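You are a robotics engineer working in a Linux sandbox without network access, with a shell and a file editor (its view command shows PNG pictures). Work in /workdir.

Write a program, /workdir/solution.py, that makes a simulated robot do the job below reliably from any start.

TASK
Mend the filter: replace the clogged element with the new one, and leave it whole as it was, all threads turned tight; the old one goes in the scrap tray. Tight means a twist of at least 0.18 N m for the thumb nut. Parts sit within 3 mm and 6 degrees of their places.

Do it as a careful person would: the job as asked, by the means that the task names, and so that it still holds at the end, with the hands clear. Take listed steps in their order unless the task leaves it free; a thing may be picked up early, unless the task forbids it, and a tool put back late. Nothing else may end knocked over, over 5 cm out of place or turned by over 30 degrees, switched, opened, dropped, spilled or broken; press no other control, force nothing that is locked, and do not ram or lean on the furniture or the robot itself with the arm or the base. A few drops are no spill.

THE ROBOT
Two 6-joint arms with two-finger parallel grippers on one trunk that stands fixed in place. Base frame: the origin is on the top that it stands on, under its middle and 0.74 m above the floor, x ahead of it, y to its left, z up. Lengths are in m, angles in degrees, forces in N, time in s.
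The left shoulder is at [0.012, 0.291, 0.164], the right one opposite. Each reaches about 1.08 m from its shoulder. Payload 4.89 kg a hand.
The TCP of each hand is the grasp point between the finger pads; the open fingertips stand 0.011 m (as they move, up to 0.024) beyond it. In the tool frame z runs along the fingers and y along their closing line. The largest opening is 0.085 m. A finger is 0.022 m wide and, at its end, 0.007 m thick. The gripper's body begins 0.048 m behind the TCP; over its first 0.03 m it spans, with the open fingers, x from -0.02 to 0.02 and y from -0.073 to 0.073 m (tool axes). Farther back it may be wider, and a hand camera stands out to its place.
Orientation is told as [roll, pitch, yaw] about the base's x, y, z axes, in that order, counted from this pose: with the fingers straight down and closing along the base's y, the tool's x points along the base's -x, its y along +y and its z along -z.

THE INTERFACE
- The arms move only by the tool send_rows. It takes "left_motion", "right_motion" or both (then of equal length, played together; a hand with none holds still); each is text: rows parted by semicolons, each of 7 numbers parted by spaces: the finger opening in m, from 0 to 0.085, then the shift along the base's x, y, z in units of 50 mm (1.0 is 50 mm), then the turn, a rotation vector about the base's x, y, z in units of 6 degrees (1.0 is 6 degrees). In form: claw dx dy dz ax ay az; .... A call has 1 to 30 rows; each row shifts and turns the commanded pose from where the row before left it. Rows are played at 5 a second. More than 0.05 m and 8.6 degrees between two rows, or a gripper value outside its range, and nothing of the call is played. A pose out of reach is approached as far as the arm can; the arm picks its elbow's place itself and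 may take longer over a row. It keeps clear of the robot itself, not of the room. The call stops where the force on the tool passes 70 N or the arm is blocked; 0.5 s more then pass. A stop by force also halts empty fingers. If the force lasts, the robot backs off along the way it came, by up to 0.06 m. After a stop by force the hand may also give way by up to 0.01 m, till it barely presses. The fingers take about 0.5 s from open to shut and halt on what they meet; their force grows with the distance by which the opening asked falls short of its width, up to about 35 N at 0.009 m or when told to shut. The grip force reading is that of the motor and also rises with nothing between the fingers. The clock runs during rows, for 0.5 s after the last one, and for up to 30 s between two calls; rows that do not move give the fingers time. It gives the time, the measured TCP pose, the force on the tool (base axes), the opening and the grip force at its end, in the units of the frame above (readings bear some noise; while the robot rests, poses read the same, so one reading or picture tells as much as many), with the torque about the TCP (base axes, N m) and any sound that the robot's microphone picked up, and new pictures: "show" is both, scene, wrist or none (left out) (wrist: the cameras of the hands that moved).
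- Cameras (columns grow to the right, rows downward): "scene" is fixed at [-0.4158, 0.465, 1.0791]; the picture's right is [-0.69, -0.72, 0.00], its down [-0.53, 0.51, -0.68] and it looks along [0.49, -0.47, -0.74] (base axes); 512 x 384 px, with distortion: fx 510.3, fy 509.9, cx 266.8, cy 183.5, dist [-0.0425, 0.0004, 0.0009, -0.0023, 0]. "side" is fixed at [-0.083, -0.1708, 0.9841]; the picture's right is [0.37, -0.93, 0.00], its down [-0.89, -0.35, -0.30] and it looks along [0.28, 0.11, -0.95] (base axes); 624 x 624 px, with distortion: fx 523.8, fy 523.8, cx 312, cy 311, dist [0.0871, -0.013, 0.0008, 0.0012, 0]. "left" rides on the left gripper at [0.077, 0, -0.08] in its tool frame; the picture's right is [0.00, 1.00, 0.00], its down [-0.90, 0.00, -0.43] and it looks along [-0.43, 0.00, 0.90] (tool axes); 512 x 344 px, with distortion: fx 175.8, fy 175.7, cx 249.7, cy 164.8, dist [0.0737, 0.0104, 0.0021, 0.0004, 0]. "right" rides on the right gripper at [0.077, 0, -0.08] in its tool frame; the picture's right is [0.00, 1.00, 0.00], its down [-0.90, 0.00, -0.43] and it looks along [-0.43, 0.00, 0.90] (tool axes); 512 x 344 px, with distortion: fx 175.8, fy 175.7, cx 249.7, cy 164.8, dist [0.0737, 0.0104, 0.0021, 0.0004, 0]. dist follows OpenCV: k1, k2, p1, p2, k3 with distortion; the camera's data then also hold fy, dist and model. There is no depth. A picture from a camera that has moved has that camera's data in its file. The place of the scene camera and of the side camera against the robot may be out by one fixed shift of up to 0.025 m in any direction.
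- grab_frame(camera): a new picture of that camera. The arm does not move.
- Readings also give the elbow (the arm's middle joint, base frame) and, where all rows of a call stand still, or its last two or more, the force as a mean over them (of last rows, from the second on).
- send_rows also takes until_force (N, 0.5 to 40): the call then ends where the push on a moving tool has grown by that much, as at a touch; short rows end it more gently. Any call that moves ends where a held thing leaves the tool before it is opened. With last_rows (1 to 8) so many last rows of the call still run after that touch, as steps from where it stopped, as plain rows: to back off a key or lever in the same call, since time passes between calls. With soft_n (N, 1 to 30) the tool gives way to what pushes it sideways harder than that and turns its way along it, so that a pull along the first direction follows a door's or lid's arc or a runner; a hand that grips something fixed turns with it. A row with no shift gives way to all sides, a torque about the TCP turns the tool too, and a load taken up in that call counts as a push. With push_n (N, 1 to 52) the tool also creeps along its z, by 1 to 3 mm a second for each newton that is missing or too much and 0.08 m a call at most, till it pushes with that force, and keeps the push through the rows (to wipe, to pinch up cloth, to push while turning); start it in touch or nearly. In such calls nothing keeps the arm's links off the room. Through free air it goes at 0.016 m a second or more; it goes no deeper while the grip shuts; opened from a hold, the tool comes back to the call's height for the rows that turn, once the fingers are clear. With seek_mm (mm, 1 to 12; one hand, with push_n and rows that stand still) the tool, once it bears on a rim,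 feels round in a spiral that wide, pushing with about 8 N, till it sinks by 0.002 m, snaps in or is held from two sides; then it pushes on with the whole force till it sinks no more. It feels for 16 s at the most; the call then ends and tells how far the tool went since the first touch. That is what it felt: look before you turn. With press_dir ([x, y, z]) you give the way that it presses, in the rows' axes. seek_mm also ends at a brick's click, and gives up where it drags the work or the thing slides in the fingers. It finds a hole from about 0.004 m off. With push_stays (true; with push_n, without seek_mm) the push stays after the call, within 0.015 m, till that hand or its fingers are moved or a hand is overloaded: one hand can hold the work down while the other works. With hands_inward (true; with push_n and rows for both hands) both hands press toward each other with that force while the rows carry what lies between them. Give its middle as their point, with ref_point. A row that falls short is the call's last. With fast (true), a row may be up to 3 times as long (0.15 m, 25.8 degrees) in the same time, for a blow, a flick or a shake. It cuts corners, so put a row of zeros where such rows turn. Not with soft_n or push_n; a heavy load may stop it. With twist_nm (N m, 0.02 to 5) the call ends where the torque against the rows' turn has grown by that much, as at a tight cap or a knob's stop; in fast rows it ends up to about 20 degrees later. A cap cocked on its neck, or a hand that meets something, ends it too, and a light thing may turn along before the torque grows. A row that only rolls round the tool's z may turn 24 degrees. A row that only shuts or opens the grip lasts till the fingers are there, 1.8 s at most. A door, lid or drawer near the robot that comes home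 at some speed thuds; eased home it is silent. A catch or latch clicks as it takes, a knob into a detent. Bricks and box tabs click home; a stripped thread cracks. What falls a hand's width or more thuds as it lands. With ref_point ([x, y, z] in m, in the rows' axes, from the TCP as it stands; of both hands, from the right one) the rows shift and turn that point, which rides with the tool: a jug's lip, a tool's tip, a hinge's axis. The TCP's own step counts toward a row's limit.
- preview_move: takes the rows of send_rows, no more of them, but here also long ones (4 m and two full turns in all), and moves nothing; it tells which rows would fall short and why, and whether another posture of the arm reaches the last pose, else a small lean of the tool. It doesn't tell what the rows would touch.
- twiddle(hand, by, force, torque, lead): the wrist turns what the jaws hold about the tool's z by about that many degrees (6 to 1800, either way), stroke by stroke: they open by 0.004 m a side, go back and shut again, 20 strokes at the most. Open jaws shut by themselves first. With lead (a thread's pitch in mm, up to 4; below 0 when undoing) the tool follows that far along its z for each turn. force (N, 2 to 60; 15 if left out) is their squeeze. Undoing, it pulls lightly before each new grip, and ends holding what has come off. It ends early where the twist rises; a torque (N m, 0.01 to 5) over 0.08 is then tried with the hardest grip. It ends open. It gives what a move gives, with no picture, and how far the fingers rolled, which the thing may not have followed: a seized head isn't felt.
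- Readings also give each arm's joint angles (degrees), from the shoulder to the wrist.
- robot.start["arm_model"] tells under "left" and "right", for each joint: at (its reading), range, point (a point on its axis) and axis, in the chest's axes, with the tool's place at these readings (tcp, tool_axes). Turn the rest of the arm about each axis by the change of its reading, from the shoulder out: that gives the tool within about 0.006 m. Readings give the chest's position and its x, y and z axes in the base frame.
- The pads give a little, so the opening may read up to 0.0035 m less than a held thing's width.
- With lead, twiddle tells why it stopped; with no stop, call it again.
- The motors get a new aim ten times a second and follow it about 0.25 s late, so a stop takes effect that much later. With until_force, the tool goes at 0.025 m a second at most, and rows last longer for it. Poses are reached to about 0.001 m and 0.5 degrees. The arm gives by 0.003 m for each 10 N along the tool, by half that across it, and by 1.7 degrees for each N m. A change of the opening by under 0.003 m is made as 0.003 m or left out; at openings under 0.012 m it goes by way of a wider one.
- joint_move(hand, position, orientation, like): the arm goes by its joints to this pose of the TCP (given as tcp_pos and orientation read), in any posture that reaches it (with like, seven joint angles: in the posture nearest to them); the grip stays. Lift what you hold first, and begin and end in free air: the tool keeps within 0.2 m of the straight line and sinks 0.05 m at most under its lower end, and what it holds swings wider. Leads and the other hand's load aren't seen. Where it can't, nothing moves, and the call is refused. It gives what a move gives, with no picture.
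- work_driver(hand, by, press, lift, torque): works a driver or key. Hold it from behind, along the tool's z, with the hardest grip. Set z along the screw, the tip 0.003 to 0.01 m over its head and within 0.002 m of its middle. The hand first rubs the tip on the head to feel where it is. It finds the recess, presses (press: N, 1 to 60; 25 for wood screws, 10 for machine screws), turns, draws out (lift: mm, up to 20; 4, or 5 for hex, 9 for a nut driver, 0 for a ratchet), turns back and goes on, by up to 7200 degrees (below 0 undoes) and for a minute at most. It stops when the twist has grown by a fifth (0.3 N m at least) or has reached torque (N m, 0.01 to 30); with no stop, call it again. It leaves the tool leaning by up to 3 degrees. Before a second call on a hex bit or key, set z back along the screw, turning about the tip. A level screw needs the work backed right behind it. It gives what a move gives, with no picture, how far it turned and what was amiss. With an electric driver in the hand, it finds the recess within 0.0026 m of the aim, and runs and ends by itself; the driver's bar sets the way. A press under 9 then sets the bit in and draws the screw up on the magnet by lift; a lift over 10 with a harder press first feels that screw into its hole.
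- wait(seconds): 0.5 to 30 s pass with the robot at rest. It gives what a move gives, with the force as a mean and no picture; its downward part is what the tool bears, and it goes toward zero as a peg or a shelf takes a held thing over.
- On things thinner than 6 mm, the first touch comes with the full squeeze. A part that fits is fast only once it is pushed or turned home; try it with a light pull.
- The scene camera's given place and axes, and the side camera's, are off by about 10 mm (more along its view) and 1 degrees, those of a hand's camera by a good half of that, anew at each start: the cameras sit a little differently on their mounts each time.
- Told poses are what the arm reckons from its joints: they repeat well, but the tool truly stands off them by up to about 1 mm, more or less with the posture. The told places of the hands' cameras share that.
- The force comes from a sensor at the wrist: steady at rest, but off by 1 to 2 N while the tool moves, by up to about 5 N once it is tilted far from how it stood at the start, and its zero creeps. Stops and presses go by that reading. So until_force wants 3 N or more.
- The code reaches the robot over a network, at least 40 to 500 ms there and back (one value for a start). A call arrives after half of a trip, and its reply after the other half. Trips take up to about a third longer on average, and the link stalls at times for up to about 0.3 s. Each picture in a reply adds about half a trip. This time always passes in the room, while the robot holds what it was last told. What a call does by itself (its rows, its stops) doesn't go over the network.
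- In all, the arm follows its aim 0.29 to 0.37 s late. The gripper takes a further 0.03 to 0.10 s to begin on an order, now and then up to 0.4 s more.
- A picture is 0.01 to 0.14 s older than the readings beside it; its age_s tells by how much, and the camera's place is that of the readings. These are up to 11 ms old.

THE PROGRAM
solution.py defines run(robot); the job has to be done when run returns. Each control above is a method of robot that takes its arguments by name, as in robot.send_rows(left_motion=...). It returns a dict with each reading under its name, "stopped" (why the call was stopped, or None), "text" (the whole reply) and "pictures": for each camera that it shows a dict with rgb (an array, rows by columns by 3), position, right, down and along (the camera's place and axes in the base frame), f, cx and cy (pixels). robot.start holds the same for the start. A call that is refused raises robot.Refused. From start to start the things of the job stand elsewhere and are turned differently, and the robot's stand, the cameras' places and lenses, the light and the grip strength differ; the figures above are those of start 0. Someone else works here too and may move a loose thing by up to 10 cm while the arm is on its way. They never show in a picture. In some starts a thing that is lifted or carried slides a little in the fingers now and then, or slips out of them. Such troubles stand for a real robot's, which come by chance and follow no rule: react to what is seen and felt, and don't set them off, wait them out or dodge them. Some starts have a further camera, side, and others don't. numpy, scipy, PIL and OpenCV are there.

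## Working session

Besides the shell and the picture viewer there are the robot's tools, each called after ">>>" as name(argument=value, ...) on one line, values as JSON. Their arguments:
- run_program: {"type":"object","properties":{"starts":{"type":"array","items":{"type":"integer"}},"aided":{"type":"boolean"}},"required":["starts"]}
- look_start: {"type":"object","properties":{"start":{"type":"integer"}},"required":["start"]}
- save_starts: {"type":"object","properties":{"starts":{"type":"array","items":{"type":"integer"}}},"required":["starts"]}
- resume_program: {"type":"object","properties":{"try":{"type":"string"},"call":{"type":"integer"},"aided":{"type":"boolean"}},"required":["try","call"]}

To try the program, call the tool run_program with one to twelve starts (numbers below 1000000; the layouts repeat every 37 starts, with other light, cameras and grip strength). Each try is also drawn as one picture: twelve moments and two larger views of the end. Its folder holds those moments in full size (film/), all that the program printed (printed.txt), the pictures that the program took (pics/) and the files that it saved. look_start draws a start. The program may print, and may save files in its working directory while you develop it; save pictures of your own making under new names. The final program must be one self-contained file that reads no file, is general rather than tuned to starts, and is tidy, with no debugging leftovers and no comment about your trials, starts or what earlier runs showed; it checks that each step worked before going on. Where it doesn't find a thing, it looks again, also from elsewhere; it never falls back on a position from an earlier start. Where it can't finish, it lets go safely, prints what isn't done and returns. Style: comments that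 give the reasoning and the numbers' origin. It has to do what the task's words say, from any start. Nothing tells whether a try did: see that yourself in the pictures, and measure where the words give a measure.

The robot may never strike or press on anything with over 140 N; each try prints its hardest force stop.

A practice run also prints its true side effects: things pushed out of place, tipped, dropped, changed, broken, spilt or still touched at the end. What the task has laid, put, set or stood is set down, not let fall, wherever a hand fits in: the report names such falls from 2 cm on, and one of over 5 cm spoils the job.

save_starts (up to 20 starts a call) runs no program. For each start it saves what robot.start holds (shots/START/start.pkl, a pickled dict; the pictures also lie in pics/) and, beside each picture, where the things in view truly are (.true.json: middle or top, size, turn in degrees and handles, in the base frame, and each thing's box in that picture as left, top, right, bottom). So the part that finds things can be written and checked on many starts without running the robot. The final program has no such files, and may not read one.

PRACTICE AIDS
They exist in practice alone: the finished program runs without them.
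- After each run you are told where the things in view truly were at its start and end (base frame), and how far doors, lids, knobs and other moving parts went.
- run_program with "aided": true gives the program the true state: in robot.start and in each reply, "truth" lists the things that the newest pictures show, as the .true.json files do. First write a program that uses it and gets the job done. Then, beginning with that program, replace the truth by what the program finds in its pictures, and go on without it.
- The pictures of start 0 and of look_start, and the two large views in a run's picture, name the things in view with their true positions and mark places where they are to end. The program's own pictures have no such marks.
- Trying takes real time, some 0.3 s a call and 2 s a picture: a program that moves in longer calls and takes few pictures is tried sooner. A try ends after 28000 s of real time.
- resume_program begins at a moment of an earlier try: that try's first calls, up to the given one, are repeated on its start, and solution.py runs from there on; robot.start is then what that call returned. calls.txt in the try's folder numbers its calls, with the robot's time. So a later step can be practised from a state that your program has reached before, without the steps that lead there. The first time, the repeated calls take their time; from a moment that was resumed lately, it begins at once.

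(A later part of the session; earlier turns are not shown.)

View /workdir/v/a.png

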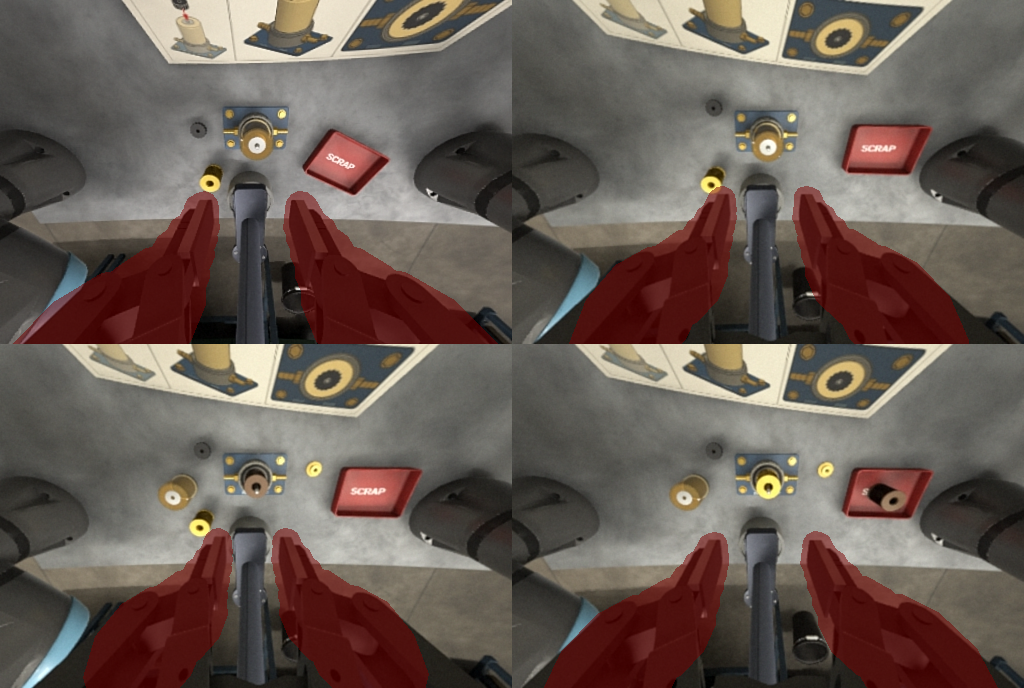

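```bash
cd /workdir; ls; ls src src_v1; cat build.sh; wc -l src/*; cat src/0_*.py; cat src/a_geom.py
```

```text
__pycache__
build.sh
core.py
data.py
feas.py
geo.py
ih.sh
lib0.py
lib1.py
lie.py
log.txt
mont.py
pics
runs
shots
shots.py
solution.py
src
src_v1
start0
t1.py
t2.py
t3.py
t4.py
t5.py
tab.py
truth.py
tv.py
v
src:
a_geom.py
b_see.py
c_hand.py
d_job.py
e_dev.py

src_v1:
a_geom.py
b_see.py
c_hand.py
d_job.py
e_dev.py
#!/bin/bash
cd /workdir; cat src/0_*.py src/[a-e]_*.py > core.py 2>/dev/null; true
  316 src/a_geom.py
  371 src/b_see.py
  103 src/c_hand.py
  526 src/d_job.py
   27 src/e_dev.py
 1343 total
import itertools
from dataclasses import dataclass

import cv2
import numpy as np
from scipy import ndimage, optimize
from scipy.spatial.transform import Rotation

# ---------------------------------------------------------------------------------------------
# Sizes. Metres, degrees and newtons in the base frame; the bench top is z = 0.
# A pose is [x, y, z, roll, pitch, yaw] of the TCP; a positive pitch raises the hand's camera.
# A lie is [x, y, z] of a part's middle and then its axis, from its foot to its top.
# ---------------------------------------------------------------------------------------------


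@dataclass(frozen=True)
class Part:
    """A round part that sits on the filter's stud."""
    name: str
    radius: float   # outer radius
    height: float
    home: float     # height of its top when it sits in its place on the filter
    width: float    # diameter where the fingers take it
    bite: float     # how far below its top the fingertips reach


# The stack from the top down. The bites give the pads a hold without touching the part below.
NUT = Part('thumb nut', 0.015, 0.015, 0.1112, 0.030, 0.012)
BOWL = Part('bowl', 0.0265, 0.0645, 0.0965, 0.053, 0.024)
SEAT = Part('spring seat', 0.015, 0.012, 0.092, 0.019, 0.008)
OLD = Part('clogged element', 0.020, 0.048, 0.080, 0.040, 0.022)
NEW = Part('new element', 0.020, 0.048, 0.080, 0.040, 0.022)

STUD_TOP = 0.108
HOUSING_RADIUS, HOUSING_TOP = 0.031, 0.036
PLATE = np.array([0.04, 0.06])          # half sizes of the filter's blue base plate
PLATE_TOP, BOLT_TOP, PIPE_TOP = 0.006, 0.012, 0.025
TRAY = np.array([0.065, 0.05])          # half sizes of the scrap tray, over its walls
TRAY_RIM, TRAY_FLOOR, TRAY_WALL = 0.026, 0.004, 0.006
# The leaflet is an A3 card leaning on a strut. Its frame lies at the middle of its lower edge.
CARD_HALF, CARD_LEAN, CARD_TOP, CARD_BACK = 0.21, 0.145, 0.265, 0.193

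# The arm's lengths, from robot.start["arm_model"].
SHOULDER = np.array([0.06, 0.42, 0.164])
UPPER_ARM, FOREARM, WRIST_ASIDE, WRIST_AHEAD, WRIST_UP = 0.425, 0.392, 0.134, 0.1, 0.242
FOLDED = 0.16       # the elbow's stop keeps the wrist at least this far from the shoulder
ROLL_LIMIT = 170    # the last joint ends at 175 degrees
UP = np.array([0.0, 0.0, 1.0])

AMPLE = 0.025       # a clearance beyond which more is not worth a detour
CARRY = 0.015       # the clearance at which a part is carried over the bench and past things
SCANT = 0.003       # the least clearance at which a move is still made


def pose_at(xy, z, yaw, pitch=0.0):
    return np.array([xy[0], xy[1], z, 0.0, pitch, yaw])


def tool_axes(poses):
    """The tool's axes, as columns, at one pose or at many."""
    turn = Rotation.from_euler('xyz', np.asarray(poses)[..., 3:], degrees=True)
    return turn.as_matrix() * [-1, 1, -1]


def unit(vectors):
    return vectors / (np.linalg.norm(vectors, axis=-1, keepdims=True) + 1e-12)


def heading(degrees):
    return np.array([np.cos(np.radians(degrees)), np.sin(np.radians(degrees))])


def ring(radius, count=24):
    return radius * heading(np.arange(count) * 360 / count).T


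def raised(xy, z):
    return np.concatenate([xy, np.broadcast_to(z, np.shape(xy)[:-1])[..., None]], -1)


def into(points, frame):
    """The xy of points in the frame (x, y, turn) of a thing that stands on the bench."""
    c, s = heading(frame[2])
    return (points[..., :2] - frame[:2]) @ np.array([[c, -s], [s, c]])


def out_of(points, frame):
    c, s = heading(frame[2])
    return np.asarray(points) @ np.array([[c, s], [-s, c]]) + frame[:2]


def tip_reach(opening):
    """How far the fingertips stand beyond the TCP: their linkage swings forward as it shuts."""
    return np.interp(opening, [0, 0.018, 0.03, 0.04, 0.053, 0.07, 0.085],
                     [0.0244, 0.0244, 0.0237, 0.0226, 0.0205, 0.0165, 0.011])


def grip_height(part, top):
    """The TCP's height for holding a part whose top lies at the given height."""
    return top - part.bite + tip_reach(part.width)


def standing(part, xy, top=None):
    """The lie of an upright part: on the bench, unless the height of its top is given."""
    return np.r_[xy, (top or part.height) - part.height / 2, UP]


def top_of(part, lie):
    return lie[2] + part.height / 2


def rest_height(part, axes):
    """How high the middle of a part is above what it rests on, with its axis so tilted."""
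    up = axes[..., 2]
    across = np.sqrt(np.maximum(1 - up ** 2, 0))
    rims = [(part.radius, 0), (part.width / 2, part.height)]
    return np.max([r * across + (part.height / 2 - level) * up for r, level in rims], 0)


@dataclass
class Load:
    """A part in the fingers."""
    part: Part
    width: float        # between the pads
    lie: np.ndarray     # in the tool's frame

    @classmethod
    def by_top(cls, part):
        depth = tip_reach(part.width) - part.bite + part.height / 2
        return cls(part, part.width, np.array([0, 0, depth, 0, 0, -1.0]))


# ---------------------------------------------------------------------------------------------
# Keeping clear. The robot minds only its own links, so the arm is modelled as a set of balls
# and everything round it by its distance function.
# ---------------------------------------------------------------------------------------------


def rod_distance(points, a, b):
    along = np.sum((points - a) * (b - a), -1) / np.sum((b - a) ** 2, -1)
    return np.linalg.norm(points - a - np.clip(along, 0, 1)[..., None] * (b - a), axis=-1)


def block_distance(*excess):
    """Distance from a block, given how far the points lie outside it along each of its axes."""
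    excess = np.stack(excess)
    return np.linalg.norm(np.maximum(excess, 0), axis=0) + np.minimum(excess.max(0), 0)


def post_distance(points, xy, radius, top):
    return block_distance(np.linalg.norm(points[..., :2] - xy, axis=-1) - radius,
                          points[..., 2] - top)


def part_distance(points, part, lie):
    along = (points - lie[:3]) @ lie[3:]
    across = np.linalg.norm(points - lie[:3] - along[..., None] * lie[3:], axis=-1)
    return block_distance(across - part.radius, np.abs(along) - part.height / 2)


def box_distance(points, frame, half, top):
    flat = np.abs(into(points, frame)) - half
    return block_distance(flat[..., 0], flat[..., 1], points[..., 2] - top)


def card_distance(points, frame):
    """Distance from the leaflet, taken as a solid wedge from its face back to its strut."""
    back, along = np.moveaxis(into(points, frame), -1, 0)
    section, ridge = np.stack([back, points[..., 2]], -1), np.array([CARD_LEAN, CARD_TOP])
    skin = np.minimum(rod_distance(section, np.zeros(2), ridge),
                      rod_distance(section, np.array([CARD_BACK, 0]), ridge))
    inside = points[..., 2] < np.interp(back, [0, CARD_LEAN, CARD_BACK], [0, CARD_TOP, 0])
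    return block_distance(np.where(inside, -skin, skin), np.abs(along) - CARD_HALF)


def mast_distance(points):
    """Distance from the robot's own camera mast: its foot, its bracket and its leaning pole."""
    foot = post_distance(points, np.zeros(2), 0.053, 0.09)
    bracket = box_distance(points, np.array([-0.03, 0, 0]), [0.096, 0.021], 0.102) - 0.005
    pole = rod_distance(points, np.array([0.01, 0, 0.1]), np.array([-0.1, 0, 0.75])) - 0.022
    return np.minimum(np.minimum(foot, bracket), pole)


def arm_rods(side, poses):
    """The arm's links as rods (end, end, radius), and how well each pose lies within reach."""
    camera, _, fingers = np.moveaxis(tool_axes(poses), -1, 0)
    wrist = poses[:, :3] - WRIST_UP * fingers
    shoulder = np.tile(SHOULDER * [1, side, 1], (len(poses), 1))
    dx, dy = (wrist - shoulder)[:, :2].T
    swing = np.arctan2(dy, dx) + side * np.arcsin(np.minimum(WRIST_ASIDE / np.hypot(dx, dy), 1))
    ahead = np.c_[np.cos(swing), np.sin(swing), 0 * swing]
    inward = side * np.cross(ahead, UP)
    link = unit(side * np.cross(inward, fingers))
    cuff = wrist - WRIST_AHEAD * link - WRIST_ASIDE * inward
    far, high = np.sum((cuff - shoulder) * ahead, 1), (cuff - shoulder)[:, 2]
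    span = np.hypot(far, high)
    bend = (UPPER_ARM ** 2 + span ** 2 - FOREARM ** 2) / (2 * UPPER_ARM * span)
    lean = np.arctan2(far, high) - np.arccos(np.clip(bend, -1, 1))
    elbow = shoulder + UPPER_ARM * (np.sin(lean)[:, None] * ahead + np.cos(lean)[:, None] * UP)
    rods = [(shoulder - 0.16 * UP, shoulder + 0.02 * UP, 0.065),
            (shoulder + 0.04 * inward, shoulder + 0.155 * inward, 0.06),
            (shoulder + 0.138 * inward, elbow + 0.138 * inward, 0.052),
            (elbow + 0.02 * inward, elbow + 0.15 * inward, 0.058),
            (elbow, cuff, 0.043),
            (cuff - 0.013 * inward, cuff + WRIST_ASIDE * inward, 0.042),
            (cuff + WRIST_ASIDE * inward, wrist + 0.01 * link, 0.042),
            (wrist - 0.02 * fingers, wrist + 0.15 * fingers, 0.044)]
    roll = np.arctan2(np.sum(np.cross(link, camera) * fingers, 1), -np.sum(link * camera, 1))
    roll = np.degrees(roll)
    roll += 360 * np.round((poses[:, 5] - np.degrees(swing) - roll) / 360)
    within = (span > FOLDED) & (span < UPPER_ARM + FOREARM - 0.02) & (np.abs(roll) < ROLL_LIMIT)
    return rods, within


def finger_balls(opening):
    """Rows [x, y, z, radius] in the tool's frame: for the two fingers, and for their links."""
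    tip, half = tip_reach(opening), opening / 2
    finger = [[x, half + r - 0.001, tip - back, r] for x in (-0.007, 0, 0.007)
              for back, r in ((0.004, 0.005), (0.013, 0.005), (0.022, 0.006), (0.032, 0.007))]
    links = [[0, half + 0.011, tip - 0.045, 0.014], [0, half + 0.02, tip - 0.055, 0.015],
             [0, 0.6 * half + 0.031, -0.058, 0.02], [0, 0.3 * half + 0.04, -0.08, 0.022]]
    return [balls + [[x, -y, z, r] for x, y, z, r in balls] for balls in (finger, links)]


def hand_balls(opening, load):
    """The balls of the whole hand, and how many of them, counted from the first, work low down."""
    low, links = finger_balls(opening)
    if load:
        part, middle, axis = load.part, load.lie[:3], load.lie[3:]
        rim = ring(part.radius - 0.004, 12) @ np.linalg.svd(axis[None])[2][1:]
        levels = np.linspace(-1, 1, 5) * (part.height / 2 - 0.004)
        low += [[*(middle + level * axis + point), 0.004] for point in rim for level in levels]
    camera = [[0.082, 0, -0.09, 0.032], [0.05, 0, -0.125, 0.025]]
    return np.array(low + links + camera), len(low)


class Bench:
    """What stands on the bench, as far as it is known."""

    def __init__(self):
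        self.card = self.tray = self.plate = None   # frames (x, y, turn)
        self.lies = {}                              # of the parts that are not in a hand

    def on_stud(self, lie):
        return np.linalg.norm(lie[:2] - self.plate[:2]) < 0.008 and lie[5] > 0.9

    def in_tray(self, points, inset=0.0):
        return (np.abs(into(points, self.tray)) < TRAY - TRAY_WALL - inset).all(-1)

    def floor(self, part, xy):
        """The height of what this part would rest on at these places."""
        off = np.linalg.norm(xy - self.plate[:2], axis=-1)
        tops = [TRAY_FLOOR * self.in_tray(xy), HOUSING_TOP * (off < HOUSING_RADIUS),
                PLATE_TOP * (np.abs(into(xy, self.plate)) < PLATE).all(-1)]
        tops += [other.home * (off < other.radius) for other, lie in self.lies.items()
                 if self.on_stud(lie)]
        return np.where(off < 0.005, part.home - part.height, np.max(tops, 0))

    def distance(self, points, ignore=()):
        """From the nearest thing; `ignore` may name parts, 'tray' and 'filter' (with its parts)."""
        gaps = [mast_distance(points)]
        if self.card is not None:
            gaps.append(card_distance(points, self.card) - 0.004)   # its place is less sure
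        if self.tray is not None and 'tray' not in ignore:
            hollow = box_distance(points, self.tray, TRAY - TRAY_WALL, 1)
            gaps.append(np.maximum(box_distance(points, self.tray, TRAY, TRAY_RIM), -hollow))
        if self.plate is not None and 'filter' not in ignore:
            gaps += [box_distance(points, self.plate, PLATE + 0.002, BOLT_TOP),
                     box_distance(points, self.plate, [0.01, PLATE[1] + 0.002], PIPE_TOP),
                     post_distance(points, self.plate[:2], HOUSING_RADIUS, HOUSING_TOP),
                     post_distance(points, self.plate[:2], 0.004, STUD_TOP)]
        gaps += [part_distance(points, part, lie) for part, lie in self.lies.items()
                 if part not in ignore and not ('filter' in ignore and self.on_stud(lie))]
        return np.min(gaps, 0)

    def clearance(self, side, poses, opening, other, load=None, ignore=()):
        """The room round one arm at each pose, the other arm being at the pose `other`.

        With 'bench' in `ignore` the fingers and their load may go down to the bench.
        """
        poses = np.atleast_2d(poses)
        rods, within = arm_rods(side, poses)
        balls, low = hand_balls(opening, load)
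        hand = poses[:, None, :3] + np.einsum('nij,bj->nbi', tool_axes(poses), balls[:, :3])
        links = [np.linspace(a, b, 9, axis=1) for a, b, _ in rods[1:]]
        points = np.concatenate([hand] + links, 1)
        radii = np.r_[balls[:, 3], np.repeat([r for _, _, r in rods[1:]], 9)]
        gaps = self.distance(points, ignore)
        first = low if 'bench' in ignore else 0
        gaps[:, first:] = np.minimum(gaps[:, first:], points[:, first:, 2])
        # The robot stops short of its own links by about a centimetre.
        for a, b, r in arm_rods(-side, other[None])[0]:
            gaps = np.minimum(gaps, rod_distance(points, a, b) - r - 0.01)
        gaps = np.minimum(gaps, np.linalg.norm(points - other[:3] - 0.05 * UP, axis=-1) - 0.12)
        for a, b, r in rods[:3]:
            own = rod_distance(hand, a[:, None], b[:, None]) - r - 0.01
            gaps[:, :len(balls)] = np.minimum(gaps[:, :len(balls)], own)
        return np.where(within, (gaps - radii).min(1), -1.0)


def between(*poses, step=0.012, turn=8):
    """Poses close together along the straight legs through the given ones."""
    legs = [np.array(poses[:1])]
    for a, b in zip(poses, poses[1:]):
        count = max(np.linalg.norm(b[:3] - a[:3]) / step, np.abs(b[3:] - a[3:]).max() / turn)
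        legs.append(np.linspace(a, b, int(count) + 2)[1:])
    return np.concatenate(legs)


def bends(path):
    """The poses of a path at which it does not just go straight on."""
    path = np.array(path)
    path = path[np.r_[True, np.abs(np.diff(path, axis=0)).max(1) > 1e-6]]
    steps = np.diff(path, axis=0)
    turning = np.abs(np.diff(steps, axis=0)).max(1) > 1e-6
    return [path[0], *path[1:-1][turning], path[-1]]cat: 'src/0_*.py': No such file or directory
```

```bash
cd /workdir; cat src/b_see.py
```

```text
# ---------------------------------------------------------------------------------------------
# Seeing. Only the hands' cameras are used: the fixed ones are often hidden behind the arms.
# ---------------------------------------------------------------------------------------------

CELL = 0.004    # the grid on which things are first searched for
GRID = np.moveaxis(np.mgrid[-0.24:0.52:CELL, -0.44:0.44:CELL], 0, -1)


def ramp(values, low, high):
    return np.clip((values - low) / (high - low), 0, 1)


class Camera:
    """What is learnt about one hand's camera."""

    def __init__(self):
        self.mount = np.zeros(6)    # its true seat: shift and turn (radians) in its own axes
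        self.grey = None            # the colour that it gives the grey bench
        self.calibrated = False


class View:
    """One picture, with maps of how yellow, red, blue and light each pixel is."""

    def __init__(self, camera, picture):
        self.camera, self.picture = camera, picture
        self.position = np.array(picture['position'])
        self.axes = np.array([picture['right'], picture['down'], picture['along']])
        self.rgb = cv2.GaussianBlur(picture['rgb'].astype(np.float32), (0, 0), 0.6)
        if camera.grey is None:
            camera.grey = self.bench_colour()
        self.rgb *= 100 / camera.grey.astype(np.float32)
        r, g, b = np.moveaxis(self.rgb, -1, 0)
        top = self.rgb.max(-1) + 12     # the 12 keeps the grain of dark pixels from counting
        self.yellow = (np.minimum(r, g) - b) / top
        self.red = (r - np.maximum(g, b)) / top
        self.blue = (b - r) / top
        self.light = (r + g) / 200
        self.shades = np.dstack([np.log(self.light + 0.1), 2 * self.yellow, 2 * self.red])
        self.clear = np.ones(self.light.shape, np.uint8)    # 0 where the fingers are in the way

    def bench_colour(self):
        """Much of what lies between the arms is bench, which is bluer than leaflet and floor."""
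        points = raised(np.moveaxis(np.mgrid[-0.03:0.2:CELL, -0.3:0.3:CELL], 0, -1), 0)
        colours = self.sample(self.rgb, points).reshape(-1, 3)
        colours = colours[colours[:, 1] > 0.6 * np.nanmedian(colours[:, 1])]
        order = np.argsort(colours[:, 2] / (colours[:, 0] + 1))
        return np.median(colours[order[int(0.5 * len(order)):int(0.8 * len(order))]], 0)

    def project(self, points, mount=None):
        """Pixels of points in the base frame; far off the picture for those not in front."""
        mount = self.camera.mount if mount is None else mount
        local = (points - self.position) @ self.axes.T - mount[:3]
        local = local @ Rotation.from_rotvec(mount[3:]).as_matrix()
        x, y = np.moveaxis(local[..., :2] / np.maximum(local[..., 2:], 1e-3), -1, 0)
        k1, k2, p1, p2, k3 = self.picture['dist']
        r2 = np.minimum(x * x + y * y, 4)
        radial = 1 + r2 * (k1 + r2 * (k2 + r2 * k3))
        u = x * radial + 2 * p1 * x * y + p2 * (r2 + 2 * x * x)
        v = y * radial + 2 * p2 * x * y + p1 * (r2 + 2 * y * y)
        pixels = np.stack([u * self.picture['f'] + self.picture['cx'],
                           v * self.picture['fy'] + self.picture['cy']], -1)
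        return np.where((local[..., 2:] > 0.01) & (r2[..., None] < 4), pixels, -1000)

    def sample(self, image, points):
        """A map's values at a table of points; NaN outside the picture."""
        pixels = self.project(points).astype(np.float32)
        return cv2.remap(image.astype(np.float32), pixels, None, cv2.INTER_LINEAR,
                         borderValue=[np.nan] * 3)

    def hide(self, middles, radii):
        """Mark what lies behind these balls as not seen."""
        for middle, radius in zip(middles, radii):
            rim = self.project(middle + ring(radius, 12) @ np.linalg.svd([middle - self.position])[2][1:])
            if rim.min() > -1000:
                cv2.fillConvexPoly(self.clear, rim.round().astype(np.int32), 0)

    def beside_card(self, card):
        """A map that is 0 on the leaflet too, whose drawings look just like the real things."""
        mask = self.clear.copy()
        if card is not None:
            pixels = self.project(card_points(card, *np.mgrid[0:1:30j, -1:1:40j]))
            for i, j in np.ndindex(29, 39):
                patch = pixels[[i, i + 1, i + 1, i], [j, j, j + 1, j + 1]]
                if patch.min() > -1000:
                    cv2.fillConvexPoly(mask, patch.round().astype(np.int32), 0)
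        return mask


def card_points(frame, up, along):
    """Points of the leaflet's face; `up` runs from 0 to 1 and `along` from -1 to 1."""
    return raised(out_of(np.stack([up * CARD_LEAN, along * CARD_HALF], -1), frame), up * CARD_TOP)


def outline(half, count=8):
    """Points round a rectangle."""
    corners = np.array([[1, 1], [-1, 1], [-1, -1], [1, -1], [1, 1]]) * half
    return np.concatenate([np.linspace(a, b, count, False) for a, b in zip(corners, corners[1:])])


def search(views, marks, turns=(0,), allowed=True):
    """The frame (x, y, turn) at which a pattern fits the views best, and its mean score.

    marks(view) lists the pattern as (map, height, points, weight): the map should be 1 at these
    points where the weight is positive and 0 where it is negative. A thing fits in all views
    only at its true place and height, which is what tells it from look-alikes.
    """
    pad, (rows, columns) = 70, GRID.shape[:2]
    total = np.zeros((len(turns), rows, columns), np.float32)
    for view in views:
        score = np.zeros_like(total)
        for image, z, points, weight in marks(view):
            layer = np.pad(np.nan_to_num(view.sample(image, raised(GRID, z))), pad)
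            layer *= weight / len(points)
            for k, turn in enumerate(turns):
                for i, j in np.rint(out_of(points, [0, 0, turn]) / CELL).astype(int) + pad:
                    score[k] += layer[i:i + rows, j:j + columns]
        total += np.maximum(score, 0) / len(views)
    total = ndimage.gaussian_filter(total, (0, 0.7, 0.7)) * allowed
    k, i, j = np.unravel_index(total.argmax(), total.shape)
    # The middle of the peak is finer than the grid.
    peak = np.maximum(total[k] - 0.85 * total[k, i, j] + 1e-9, 0)
    peak *= np.linalg.norm(GRID - GRID[i, j], axis=-1) < 0.03
    return np.r_[np.tensordot(peak, GRID) / peak.sum(), turns[k]], total[k, i, j]


def find_card(views):
    """The leaflet: cream just inside its lower and side edges, and not just outside."""
    def marks(view):
        cream = ramp(view.yellow, 0.02, 0.07) * ramp(view.light, 0.6, 1.2)
        foot = np.linspace([0, -CARD_HALF], [0, CARD_HALF], 16)
        found = [(cream, 0.012, foot + [0.006, 0], 0.5), (cream, 0, foot - [0.01, 0], -0.5)]
        for up in np.linspace(0.1, 0.7, 5):
            for inset, weight in ((0.008, 0.1), (-0.008, -0.1)):
                edges = [[up * CARD_LEAN, way * (CARD_HALF - inset)] for way in (-1, 1)]
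                found.append((cream, up * CARD_TOP, edges, weight))
        return found
    # It stands behind the work or behind the robot, and faces the work.
    turns = np.r_[-24:25:2, 156:205:2]
    facing = np.moveaxis((GRID - [0.05, 0]) @ heading(turns), -1, 0) > 0
    return search(views, marks, turns, facing)


def find_filter(views, card):
    """The filter: a blue plate under a dark nut, with the bowl's amber top round the nut."""
    def marks(view):
        blue = ramp(view.blue, 0.1, 0.22) * view.beside_card(card)
        amber = ramp(view.yellow, 0.1, 0.3) * view.beside_card(card)
        return [(blue, 0.004, outline(PLATE - 0.006), 0.8), (blue, 0, outline(PLATE + 0.01), -0.8),
                (amber, BOWL.home, ring(0.022), 0.6), (amber, NUT.home, ring(0.007), -0.6),
                (amber, BOWL.home, ring(0.036), -0.3)]
    return search(views, marks, np.arange(-90, 90, 10))


def find_tray(views, card):
    """The tray: red along its rim and on its floor, and not round it."""
    def marks(view):
        red = ramp(view.red, 0.25, 0.4) * view.beside_card(card)
        return [(red, TRAY_RIM, outline(TRAY - 0.005), 0.7), (red, TRAY_FLOOR, ring(0.035), 0.3),
                (red, TRAY_RIM, outline(TRAY + 0.007), -0.7)]
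    return search(views, marks, np.arange(-90, 90, 5))


def find_element(views, card, allowed=True):
    """The new element: from foot to top a purer yellow than any brass."""
    def marks(view):
        yellow = ramp(view.yellow, 0.3, 0.42) * view.beside_card(card)
        return [(yellow, NEW.height, ring(0.014), 0.7), (yellow, 0.01, ring(0.01), 0.3),
                (yellow, NEW.height / 2, ring(0.05), -1)]
    return search(views, marks, allowed=allowed)


# The circular edges that a part shows from above: (radius, depth below its top, weight).
ELEMENT_RIMS = [(0.02, 0, 2), (0.008, 0, 1)]
RIMS = {NUT: [(0.0143, 0, 2), (0.0034, 0, 1), (0.0143, NUT.height, 1)],
        BOWL: [(0.026, 0, 1), (0.0135, 0, 1), (0.0038, 0, 0.5)],
        SEAT: [(0.015, 0.009, 1), (0.0095, 0, 1), (0.0035, 0, 0.5)],
        OLD: ELEMENT_RIMS, NEW: ELEMENT_RIMS}
HOUSING_RIMS = [(HOUSING_RADIUS, 0, 1), (0.0275, 0, 1), (0.021, 0.004, 1)]


def find_rims(view, rims, top, near, reach):
    """The middle of a set of level circles, within `reach` of `near`, and how well they fit.

    The picture is laid flat at each circle's height; edges count by running along the circle.
    The fit is about 1 for clean edges all round and about 0 for bench.
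    """
    cell = 0.0005 if reach < 0.04 else 0.001
    span = int((max(radius for radius, _, _ in rims) + 0.003) / cell)
    half = int(reach / cell) + span
    offsets = np.moveaxis(np.mgrid[-half:half + 1, -half:half + 1], 0, -1) * cell
    local = offsets[half - span:half + span + 1, half - span:half + span + 1] @ [1, 1j]
    pixel = np.linalg.norm(view.position - raised(near, top)) / view.picture['f']
    score = 0
    for radius, depth, weight in rims:
        flat = view.sample(view.shades, raised(near + offsets, top - depth))
        flat = cv2.GaussianBlur(flat, (0, 0), max(0.6, 0.4 * pixel / cell))
        dx, dy = np.nan_to_num(np.gradient(flat, cell / pixel, axis=(0, 1)))
        # Squaring doubles the angles, so that an edge counts whichever side is the lighter.
        edge = ((dx + 1j * dy) ** 2).sum(-1)
        edge /= (np.abs(edge) + 0.04 ** 2) ** 0.75 * 0.4
        band = np.exp(-((np.abs(local) - radius) / max(cell, 0.7 * pixel)) ** 2)
        if depth and radius == rims[0][0]:      # of a foot only the camera's side shows
            band *= (local / ((view.position[:2] - near) @ [1, 1j] + 1e-9)).real > 0
        kernel = band * np.exp(2j * np.angle(local)) * weight / band.sum()
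        score = (score + cv2.filter2D(edge.real, -1, kernel.real)
                 + cv2.filter2D(edge.imag, -1, kernel.imag))
    score = score / sum(weight for _, _, weight in rims) * (np.linalg.norm(offsets, axis=-1) < reach)
    best = np.unravel_index(score.argmax(), score.shape)
    peak = np.maximum(score - 0.7 * score[best] + 1e-9, 0)
    peak *= np.linalg.norm(offsets - offsets[best], axis=-1) < 0.003
    return near + np.tensordot(peak, offsets) / peak.sum(), score[best]


def calibrate(sightings, guess):
    """Fit the camera's seat to pictures of one standing point, and return that point's xy.

    Each sighting is (view, height, xy as found). The camera's error turns with the hand while
    the point stays, so sightings from different sides and heights tell the two apart.
    """
    camera = sightings[0][0].camera
    seen = [view.project(raised(xy, z)) for view, z, xy in sightings]
    spread = np.r_[0.005, 0.005, 0.008, np.radians([0.6] * 3)]  # what the mount may be off by

    def misfit(unknown):
        pixels = [view.project(raised(unknown[6:], z), unknown[:6] * spread)
                  for view, z, _ in sightings]
        return np.r_[(np.array(pixels) - seen).ravel() / 0.3, 0.5 * unknown[:6]]

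    fit = optimize.least_squares(misfit, np.r_[np.zeros(6), guess], loss='soft_l1',
                                 x_scale=[1] * 6 + [0.005] * 2)
    camera.mount = fit.x[:6] * spread
    return fit.x[6:], 0.3 * np.abs(fit.fun[:-6]).max()


def bare_bench(views):
    """The cells of the grid round which some view shows nothing but grey bench."""
    bare = np.zeros(GRID.shape[:2], bool)
    disc = np.linalg.norm(np.mgrid[-8:9, -8:9], axis=0) <= 8
    for view in views:
        tint = cv2.blur(view.blue, (3, 3))
        grey = (np.abs(tint) < 0.08) & (view.light > 0.35)
        seen = np.nan_to_num(view.sample(grey, raised(GRID, 0)))
        bare |= cv2.filter2D(seen, -1, disc / disc.sum()) > 0.97
    return bare


# A part as it shows from any side: its widest drum (radius, from, to, counted from its foot), and
# circles (radius, level, the end from which it shows). The bowl's cap shows through its wall.
ELEMENT_SHAPE = (0.02, 0, 0.048), [(0.008, 0, -1), (0.008, 0.048, 1)]
SHAPES = {NUT: ((0.0145, 0, 0.015), [(0.0034, 0, -1), (0.0034, 0.015, 1)]),
          BOWL: ((0.0262, 0, 0.064), [(0.0135, 0.064, 0), (0.0038, 0.064, 0)]),
          SEAT: ((0.015, 0, 0.0025), [(0.0035, 0, -1), (0.0095, 0.012, 1), (0.0035, 0.012, 1)]),
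          OLD: ELEMENT_SHAPE, NEW: ELEMENT_SHAPE}


def colour_of(part, view):
    """A map of how well each pixel's colour suits a part."""
    if part is NUT:     # black, but it shines: only darker than the bench round it
        bench = cv2.medianBlur(np.uint8(np.clip(80 * view.light, 1, 255)), 61) / 80
        return ramp(-view.light / bench, -0.95, -0.6) * ramp(-np.abs(view.blue), -0.22, -0.12)
    if part is OLD:     # brown to black
        return np.maximum(ramp(-view.light, -0.35, -0.2), ramp(view.yellow, 0.04, 0.1))
    return ramp(view.yellow, 0.05, 0.2) if part is BOWL else ramp(view.yellow, 0.15, 0.3)


class Likeness:
    """Tells how well a view shows a part at given lies: about 0 for bench and 1 at best."""

    def __init__(self, view, part, card):
        self.view, self.part = view, part
        dy, dx = np.gradient(view.shades, axis=(0, 1))
        edge = ((dx + 1j * dy) ** 2).sum(-1)
        edge /= ndimage.maximum_filter(np.abs(edge), 5) + 0.04 ** 2     # faint edges count as well
        maps = np.dstack([edge.real, edge.imag, colour_of(part, view)])
        maps *= view.beside_card(card)[..., None]
        self.maps = cv2.GaussianBlur(maps.astype(np.float32), (0, 0), 0.8)

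    def at(self, pixels):
        x, y = pixels.real.astype(np.float32), pixels.imag.astype(np.float32)
        return cv2.remap(self.maps, x, y, cv2.INTER_LINEAR)

    def curves(self, lies):
        """The part's edges as rows of complex pixels, each with a weight; its outline first."""
        (radius, low, high), circles = SHAPES[self.part]
        middle, axis = lies[:, None, :3], lies[:, None, 3:]
        above = np.sum((self.view.position - middle) * axis, -1, keepdims=True)
        aside = self.view.position - middle - above * axis
        u, v = unit(aside), np.cross(axis, unit(aside))

        def arc(r, level, about, half, count):
            angles = about + half * np.linspace(-1, 1, count)[:, None]
            points = r * (np.cos(angles) * u + np.sin(angles) * v)
            return self.view.project(points + middle + (level - self.part.height / 2) * axis) @ [1, 1j]

        # Of the drum's wall the camera sees this far round, to either side.
        wall = np.arccos(radius / np.maximum(np.linalg.norm(aside, axis=-1, keepdims=True), radius))
        near, far = np.where(above > 0, high, low), np.where(above > 0, low, high)
        back, front = arc(radius, near, np.pi, np.pi - wall, 13), arc(radius, far, 0, wall, 9)
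        outline = np.hstack([back, np.linspace(back[:, -1], front[:, 0], 6, axis=1)[:, 1:-1],
                             front, np.linspace(front[:, -1], back[:, 0], 6, axis=1)[:, 1:]])
        return [(outline, 1), (arc(radius, near, 0, wall, 9), 0.5)] + [
            (arc(r, level, 0, np.pi, 13), above[:, 0] * end >= 0) for r, level, end in circles]

    def __call__(self, lies):
        curves = self.curves(lies)
        points = np.hstack([(curve[:, 1:] + curve[:, :-1]) / 2 for curve, _ in curves])
        steps = np.hstack([np.diff(curve) * weight for curve, weight in curves]) + 1e-9
        normal, share = 1j * steps / np.abs(steps), np.abs(steps)
        share /= share.sum(1, keepdims=True)
        along = (self.at(points) @ [1, 1j, 0] * normal.conj() ** 2).real
        edges = np.sum(along * share, 1)
        # Edges that all run one way belong to something straight.
        edges -= 0.5 * np.abs(np.sum((along - edges[:, None]) * share * normal ** 2, 1))
        # The colour has to be there 2.5 pixels inside the outline, and not as far outside.
        points, normal, share = (a[:, :curves[0][0].shape[1] - 1] for a in (points, normal, share))
        middle = points.mean(1, keepdims=True)
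        out = 2.5 * normal * np.sign(((points - middle) * normal.conj()).real)
        colour = (self.at(points - out) + self.at((points + middle) / 2)) / 2 - self.at(points + out)
        return edges + 0.4 * np.sum(colour[..., 2] * share, 1) / share.sum(1)


def resting_lies(part, cells, bench):
    """The lies in which a part can come to rest at these places: on either end or on its side."""
    tilt = np.radians(122 if part is SEAT else 90)      # the seat leans on its narrower top
    turns = np.arange(0, 360, 20)
    axes = np.r_[[UP, -UP], raised(np.sin(tilt) * heading(turns).T, np.cos(tilt))]
    cells, axes = np.repeat(cells, len(axes), 0), np.tile(axes, (len(cells), 1))
    return np.c_[cells, bench.floor(part, cells) + rest_height(part, axes), axes]


def best_lie(views, part, lies, bench):
    """The lie, at or near one of the given ones, that fits the views best, and that fit."""
    likenesses = [Likeness(view, part, bench.card) for view in views]

    def fit(lies):
        batches = np.array_split(lies, len(lies) // 5000 + 1)
        return np.mean([np.concatenate([like(b) for b in batches]) for like in likenesses], 0)

    # The best few of each tilt are shaken, ever more gently, into whatever fits better.
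    fits = fit(lies)
    lies = np.concatenate([lies[np.argsort(-np.where(lies[:, 5] == up, fits, -9))[:8]]
                           for up in np.unique(lies[:, 5])])
    random = np.random.default_rng(0)
    for size in np.geomspace(1, 0.1, 20):
        tries = random.normal(0, size, (len(lies), 60, 6)) * [0.003, 0.003, 0.003, 0.15, 0.15, 0.15]
        tries[:, 0] = 0
        tries += lies[:, None]
        tries[..., 3:] = unit(tries[..., 3:])
        least = bench.floor(part, tries[..., :2]) + rest_height(part, tries[..., 3:])
        # One view cannot tell the height.
        tries[..., 2] = least if len(views) == 1 else np.maximum(tries[..., 2], least - 0.003)
        fits = fit(tries.reshape(-1, 6)).reshape(len(lies), -1)
        lies, fits = tries[np.arange(len(lies)), fits.argmax(1)], fits.max(1)
    return lies[fits.argmax()], fits.max()


def find_part(view, part, bench, but_not=()):
    """Where on the whole bench one view shows a part best, and that fit."""
    colour = ndimage.maximum_filter(colour_of(part, view) * view.beside_card(bench.card), 9)
    cells = GRID[view.sample(colour, raised(GRID, part.height / 2)) > 0.15]
    cells = cells[bench.distance(raised(cells, 0.012), ['tray', 'filter']) > 0.008]
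    cells = np.r_[cells, [bench.plate[:2]]]
    feet = SHOULDER[:2] * [[1, 1], [1, -1]]
    for xy, radius in [(foot, 0.08) for foot in feet] + [(lie[:2], 0.02) for lie in but_not]:
        cells = cells[np.linalg.norm(cells - xy, axis=1) > radius]
    if not len(cells):
        return None, 0
    return best_lie([view], part, resting_lies(part, cells, bench), bench)
```

```bash
cd /workdir; cat src/c_hand.py; cat src/e_dev.py
```

```text
# ---------------------------------------------------------------------------------------------
# One arm
# ---------------------------------------------------------------------------------------------


class Unfinished(Exception):
    """The job cannot go on."""


class Mishap(Exception):
    """A step went wrong with a part; it may be tried again once that part has been found."""


class Hand:
    """Drives one arm to absolute poses, and keeps its latest readings."""

    def __init__(self, robot, name):
        self.robot, self.name = robot, name
        self.side = 1 if name == 'left' else -1
        self.note(robot.start)
        self.aim = self.pose.copy()     # the commanded pose, from which rows count
        self.grip = 0.085               # the opening asked
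        self.pitch = 0.0                # as last asked
        self.load = None
        self.camera = Camera()

    def note(self, reply):
        self.pose = np.r_[reply[f'{self.name}_tcp_pos'], reply[f'{self.name}_orientation']]
        # Yaw is told within one turn; the first and last joints say which turn it is.
        joints = reply[f'{self.name}_joint angles']
        self.pose[5] += 360 * round((self.side * (joints[6] - joints[0]) - self.pose[5]) / 360)
        self.force = np.array(reply[f'{self.name}_wrist_force'])
        self.twist = reply[f'{self.name}_torque'][2]
        self.opening = reply[f'{self.name}_opening']

    def rows(self, path, step, turn):
        rows = []
        for a, b in zip(path, path[1:]):
            spin = Rotation.from_matrix(tool_axes(b) @ tool_axes(a).T).magnitude()
            spin = max(np.degrees(spin), abs(b[5] - a[5]))
            count = max(np.linalg.norm(b[:3] - a[:3]) / step, spin / turn, 1)
            poses = np.linspace(a, b, int(np.ceil(count - 1e-6)) + 1)
            for p, q in zip(poses, poses[1:]):
                twist = Rotation.from_matrix(tool_axes(q) @ tool_axes(p).T).as_rotvec(degrees=True)
                values = [self.grip, *(q[:3] - p[:3]) / 0.05, *twist / 6]
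                rows.append(' '.join(f'{value:.5f}' for value in values))
        return rows

    def move(self, *path, grip=None, step=0.04, turn=8, still=0, free=True, **options):
        """Go through the poses. Returns why the move was stopped, or None.

        `free` says that nothing holds the tool off its aim at the end.
        """
        if grip is not None:
            self.grip = grip
        if path:
            self.pitch = path[-1][4]
        path = [self.aim, *(path or [self.aim])]
        path += path[-1:] * still
        rows = self.rows(path, step, turn)
        for first in range(0, len(rows), 30):
            motion = {f'{self.name}_motion': ';'.join(rows[first:first + 30])}
            reply = self.robot.send_rows(**motion, **options)
            self.note(reply)
            if reply['stopped']:
                break
        error = self.pose - path[-1]
        dev_move(self, reply, path[-1], options)
        short = np.abs(error[:3]).max() > (0.004 if free else 0.012) or abs(error[5]) > 8
        if reply['stopped'] or short or 'push_n' in options:
            # The robot then takes the pose that it has come to as its new aim.
            self.aim = self.pose.copy()
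            return reply['stopped'] or ('fell short' if short else None)
        # The robot's own aim drifts a little; part of the error is only the joints' dead band.
        self.aim = path[-1].copy()
        if free:
            self.aim[:3] += error[:3] - 0.6 * np.clip(error[:3], -0.001, 0.001)
            self.aim[3:] += np.where(np.abs(error[3:]) > 0.7, error[3:], 0)
        return None

    def at(self, xy=None, z=None, yaw=None):
        """The present aim with the given parts replaced."""
        return pose_at(self.aim[:2] if xy is None else xy, self.aim[2] if z is None else z,
                       self.aim[5] if yaw is None else yaw, self.pitch)

        self.move(grip=opening, free=False)

    def look(self):
        reply = self.robot.grab_frame(camera=self.name)
        dev_truth(reply)
        view = View(self.camera, reply['pictures'][self.name])
        balls = np.concatenate(finger_balls(self.opening))
        view.hide(self.pose[:3] + balls[:, :3] @ tool_axes(self.pose).T, balls[:, 3] + 0.004)
        dev_view(view, reply)
        return view

    def reaches(self, *path):
        """Whether the robot, which knows its own links best, can follow this path."""
        rows = ';'.join(self.rows([self.aim, *path], 0.2, 60))
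        return 'fall short' not in self.robot.preview_move(**{f'{self.name}_motion': rows})['text']


LOG = open('log.txt', 'w')
def say(*a):
    print(*a, file=LOG, flush=True)
    if a[0].startswith(("Not done", "DONE")): print(*a)
def dbg(*a):
    print(*a, file=LOG, flush=True)
def mm(v): return np.round(np.asarray(v) * 1000, 1).tolist()
def dev_truth(reply):
    for t in reply.get('truth', []):
        if t['name'] in ('thumb nut', 'filter bowl', 'spring seat', 'new element', 'clogged element'):
            dbg('        true', t['name'], t.get('centre'), t.get('yaw'), t.get('tilt'))
def dev_move(h, rd, goal, options):
    ex = [l[:150] for l in rd['text'].split('\n') if not l.startswith(('t:', 'left_', 'right_', 'chest', 'head pan', 'left joints', 'right joints'))]
    dbg('   ', h.name[0], rd['t'], mm(h.pose[:3]), h.pose[3:].round(1).tolist(), 'err', mm((h.pose - goal)[:3]), 'F', h.force.tolist(), 'Tz', rd[h.name + '_torque'][2], 'op', h.opening, options or '', *ex)
    if rd['stopped'] and not ('until_force' in options or 'twist_nm' in options or 'seek_mm' in options) or 'heard' in rd['text']:
        print('   !', rd['t'], mm(h.pose[:3]), *ex)

import pickle
SHOTS = []
def dev_review(job, view):
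    b = job.bench
    SHOTS.append(dict(picture=view.picture, mount=view.camera.mount.copy(), grey=view.camera.grey, side=job.active.side, other=job.other(job.active).pose.copy(), pose=job.active.pose.copy(),
                      card=b.card, tray=b.tray, plate=b.plate.copy(), standing={p.name: xy.copy() for p, xy in b.standing.items()}))
def dev_save():
    pickle.dump(SHOTS, open('shots.pkl', 'wb'))
```

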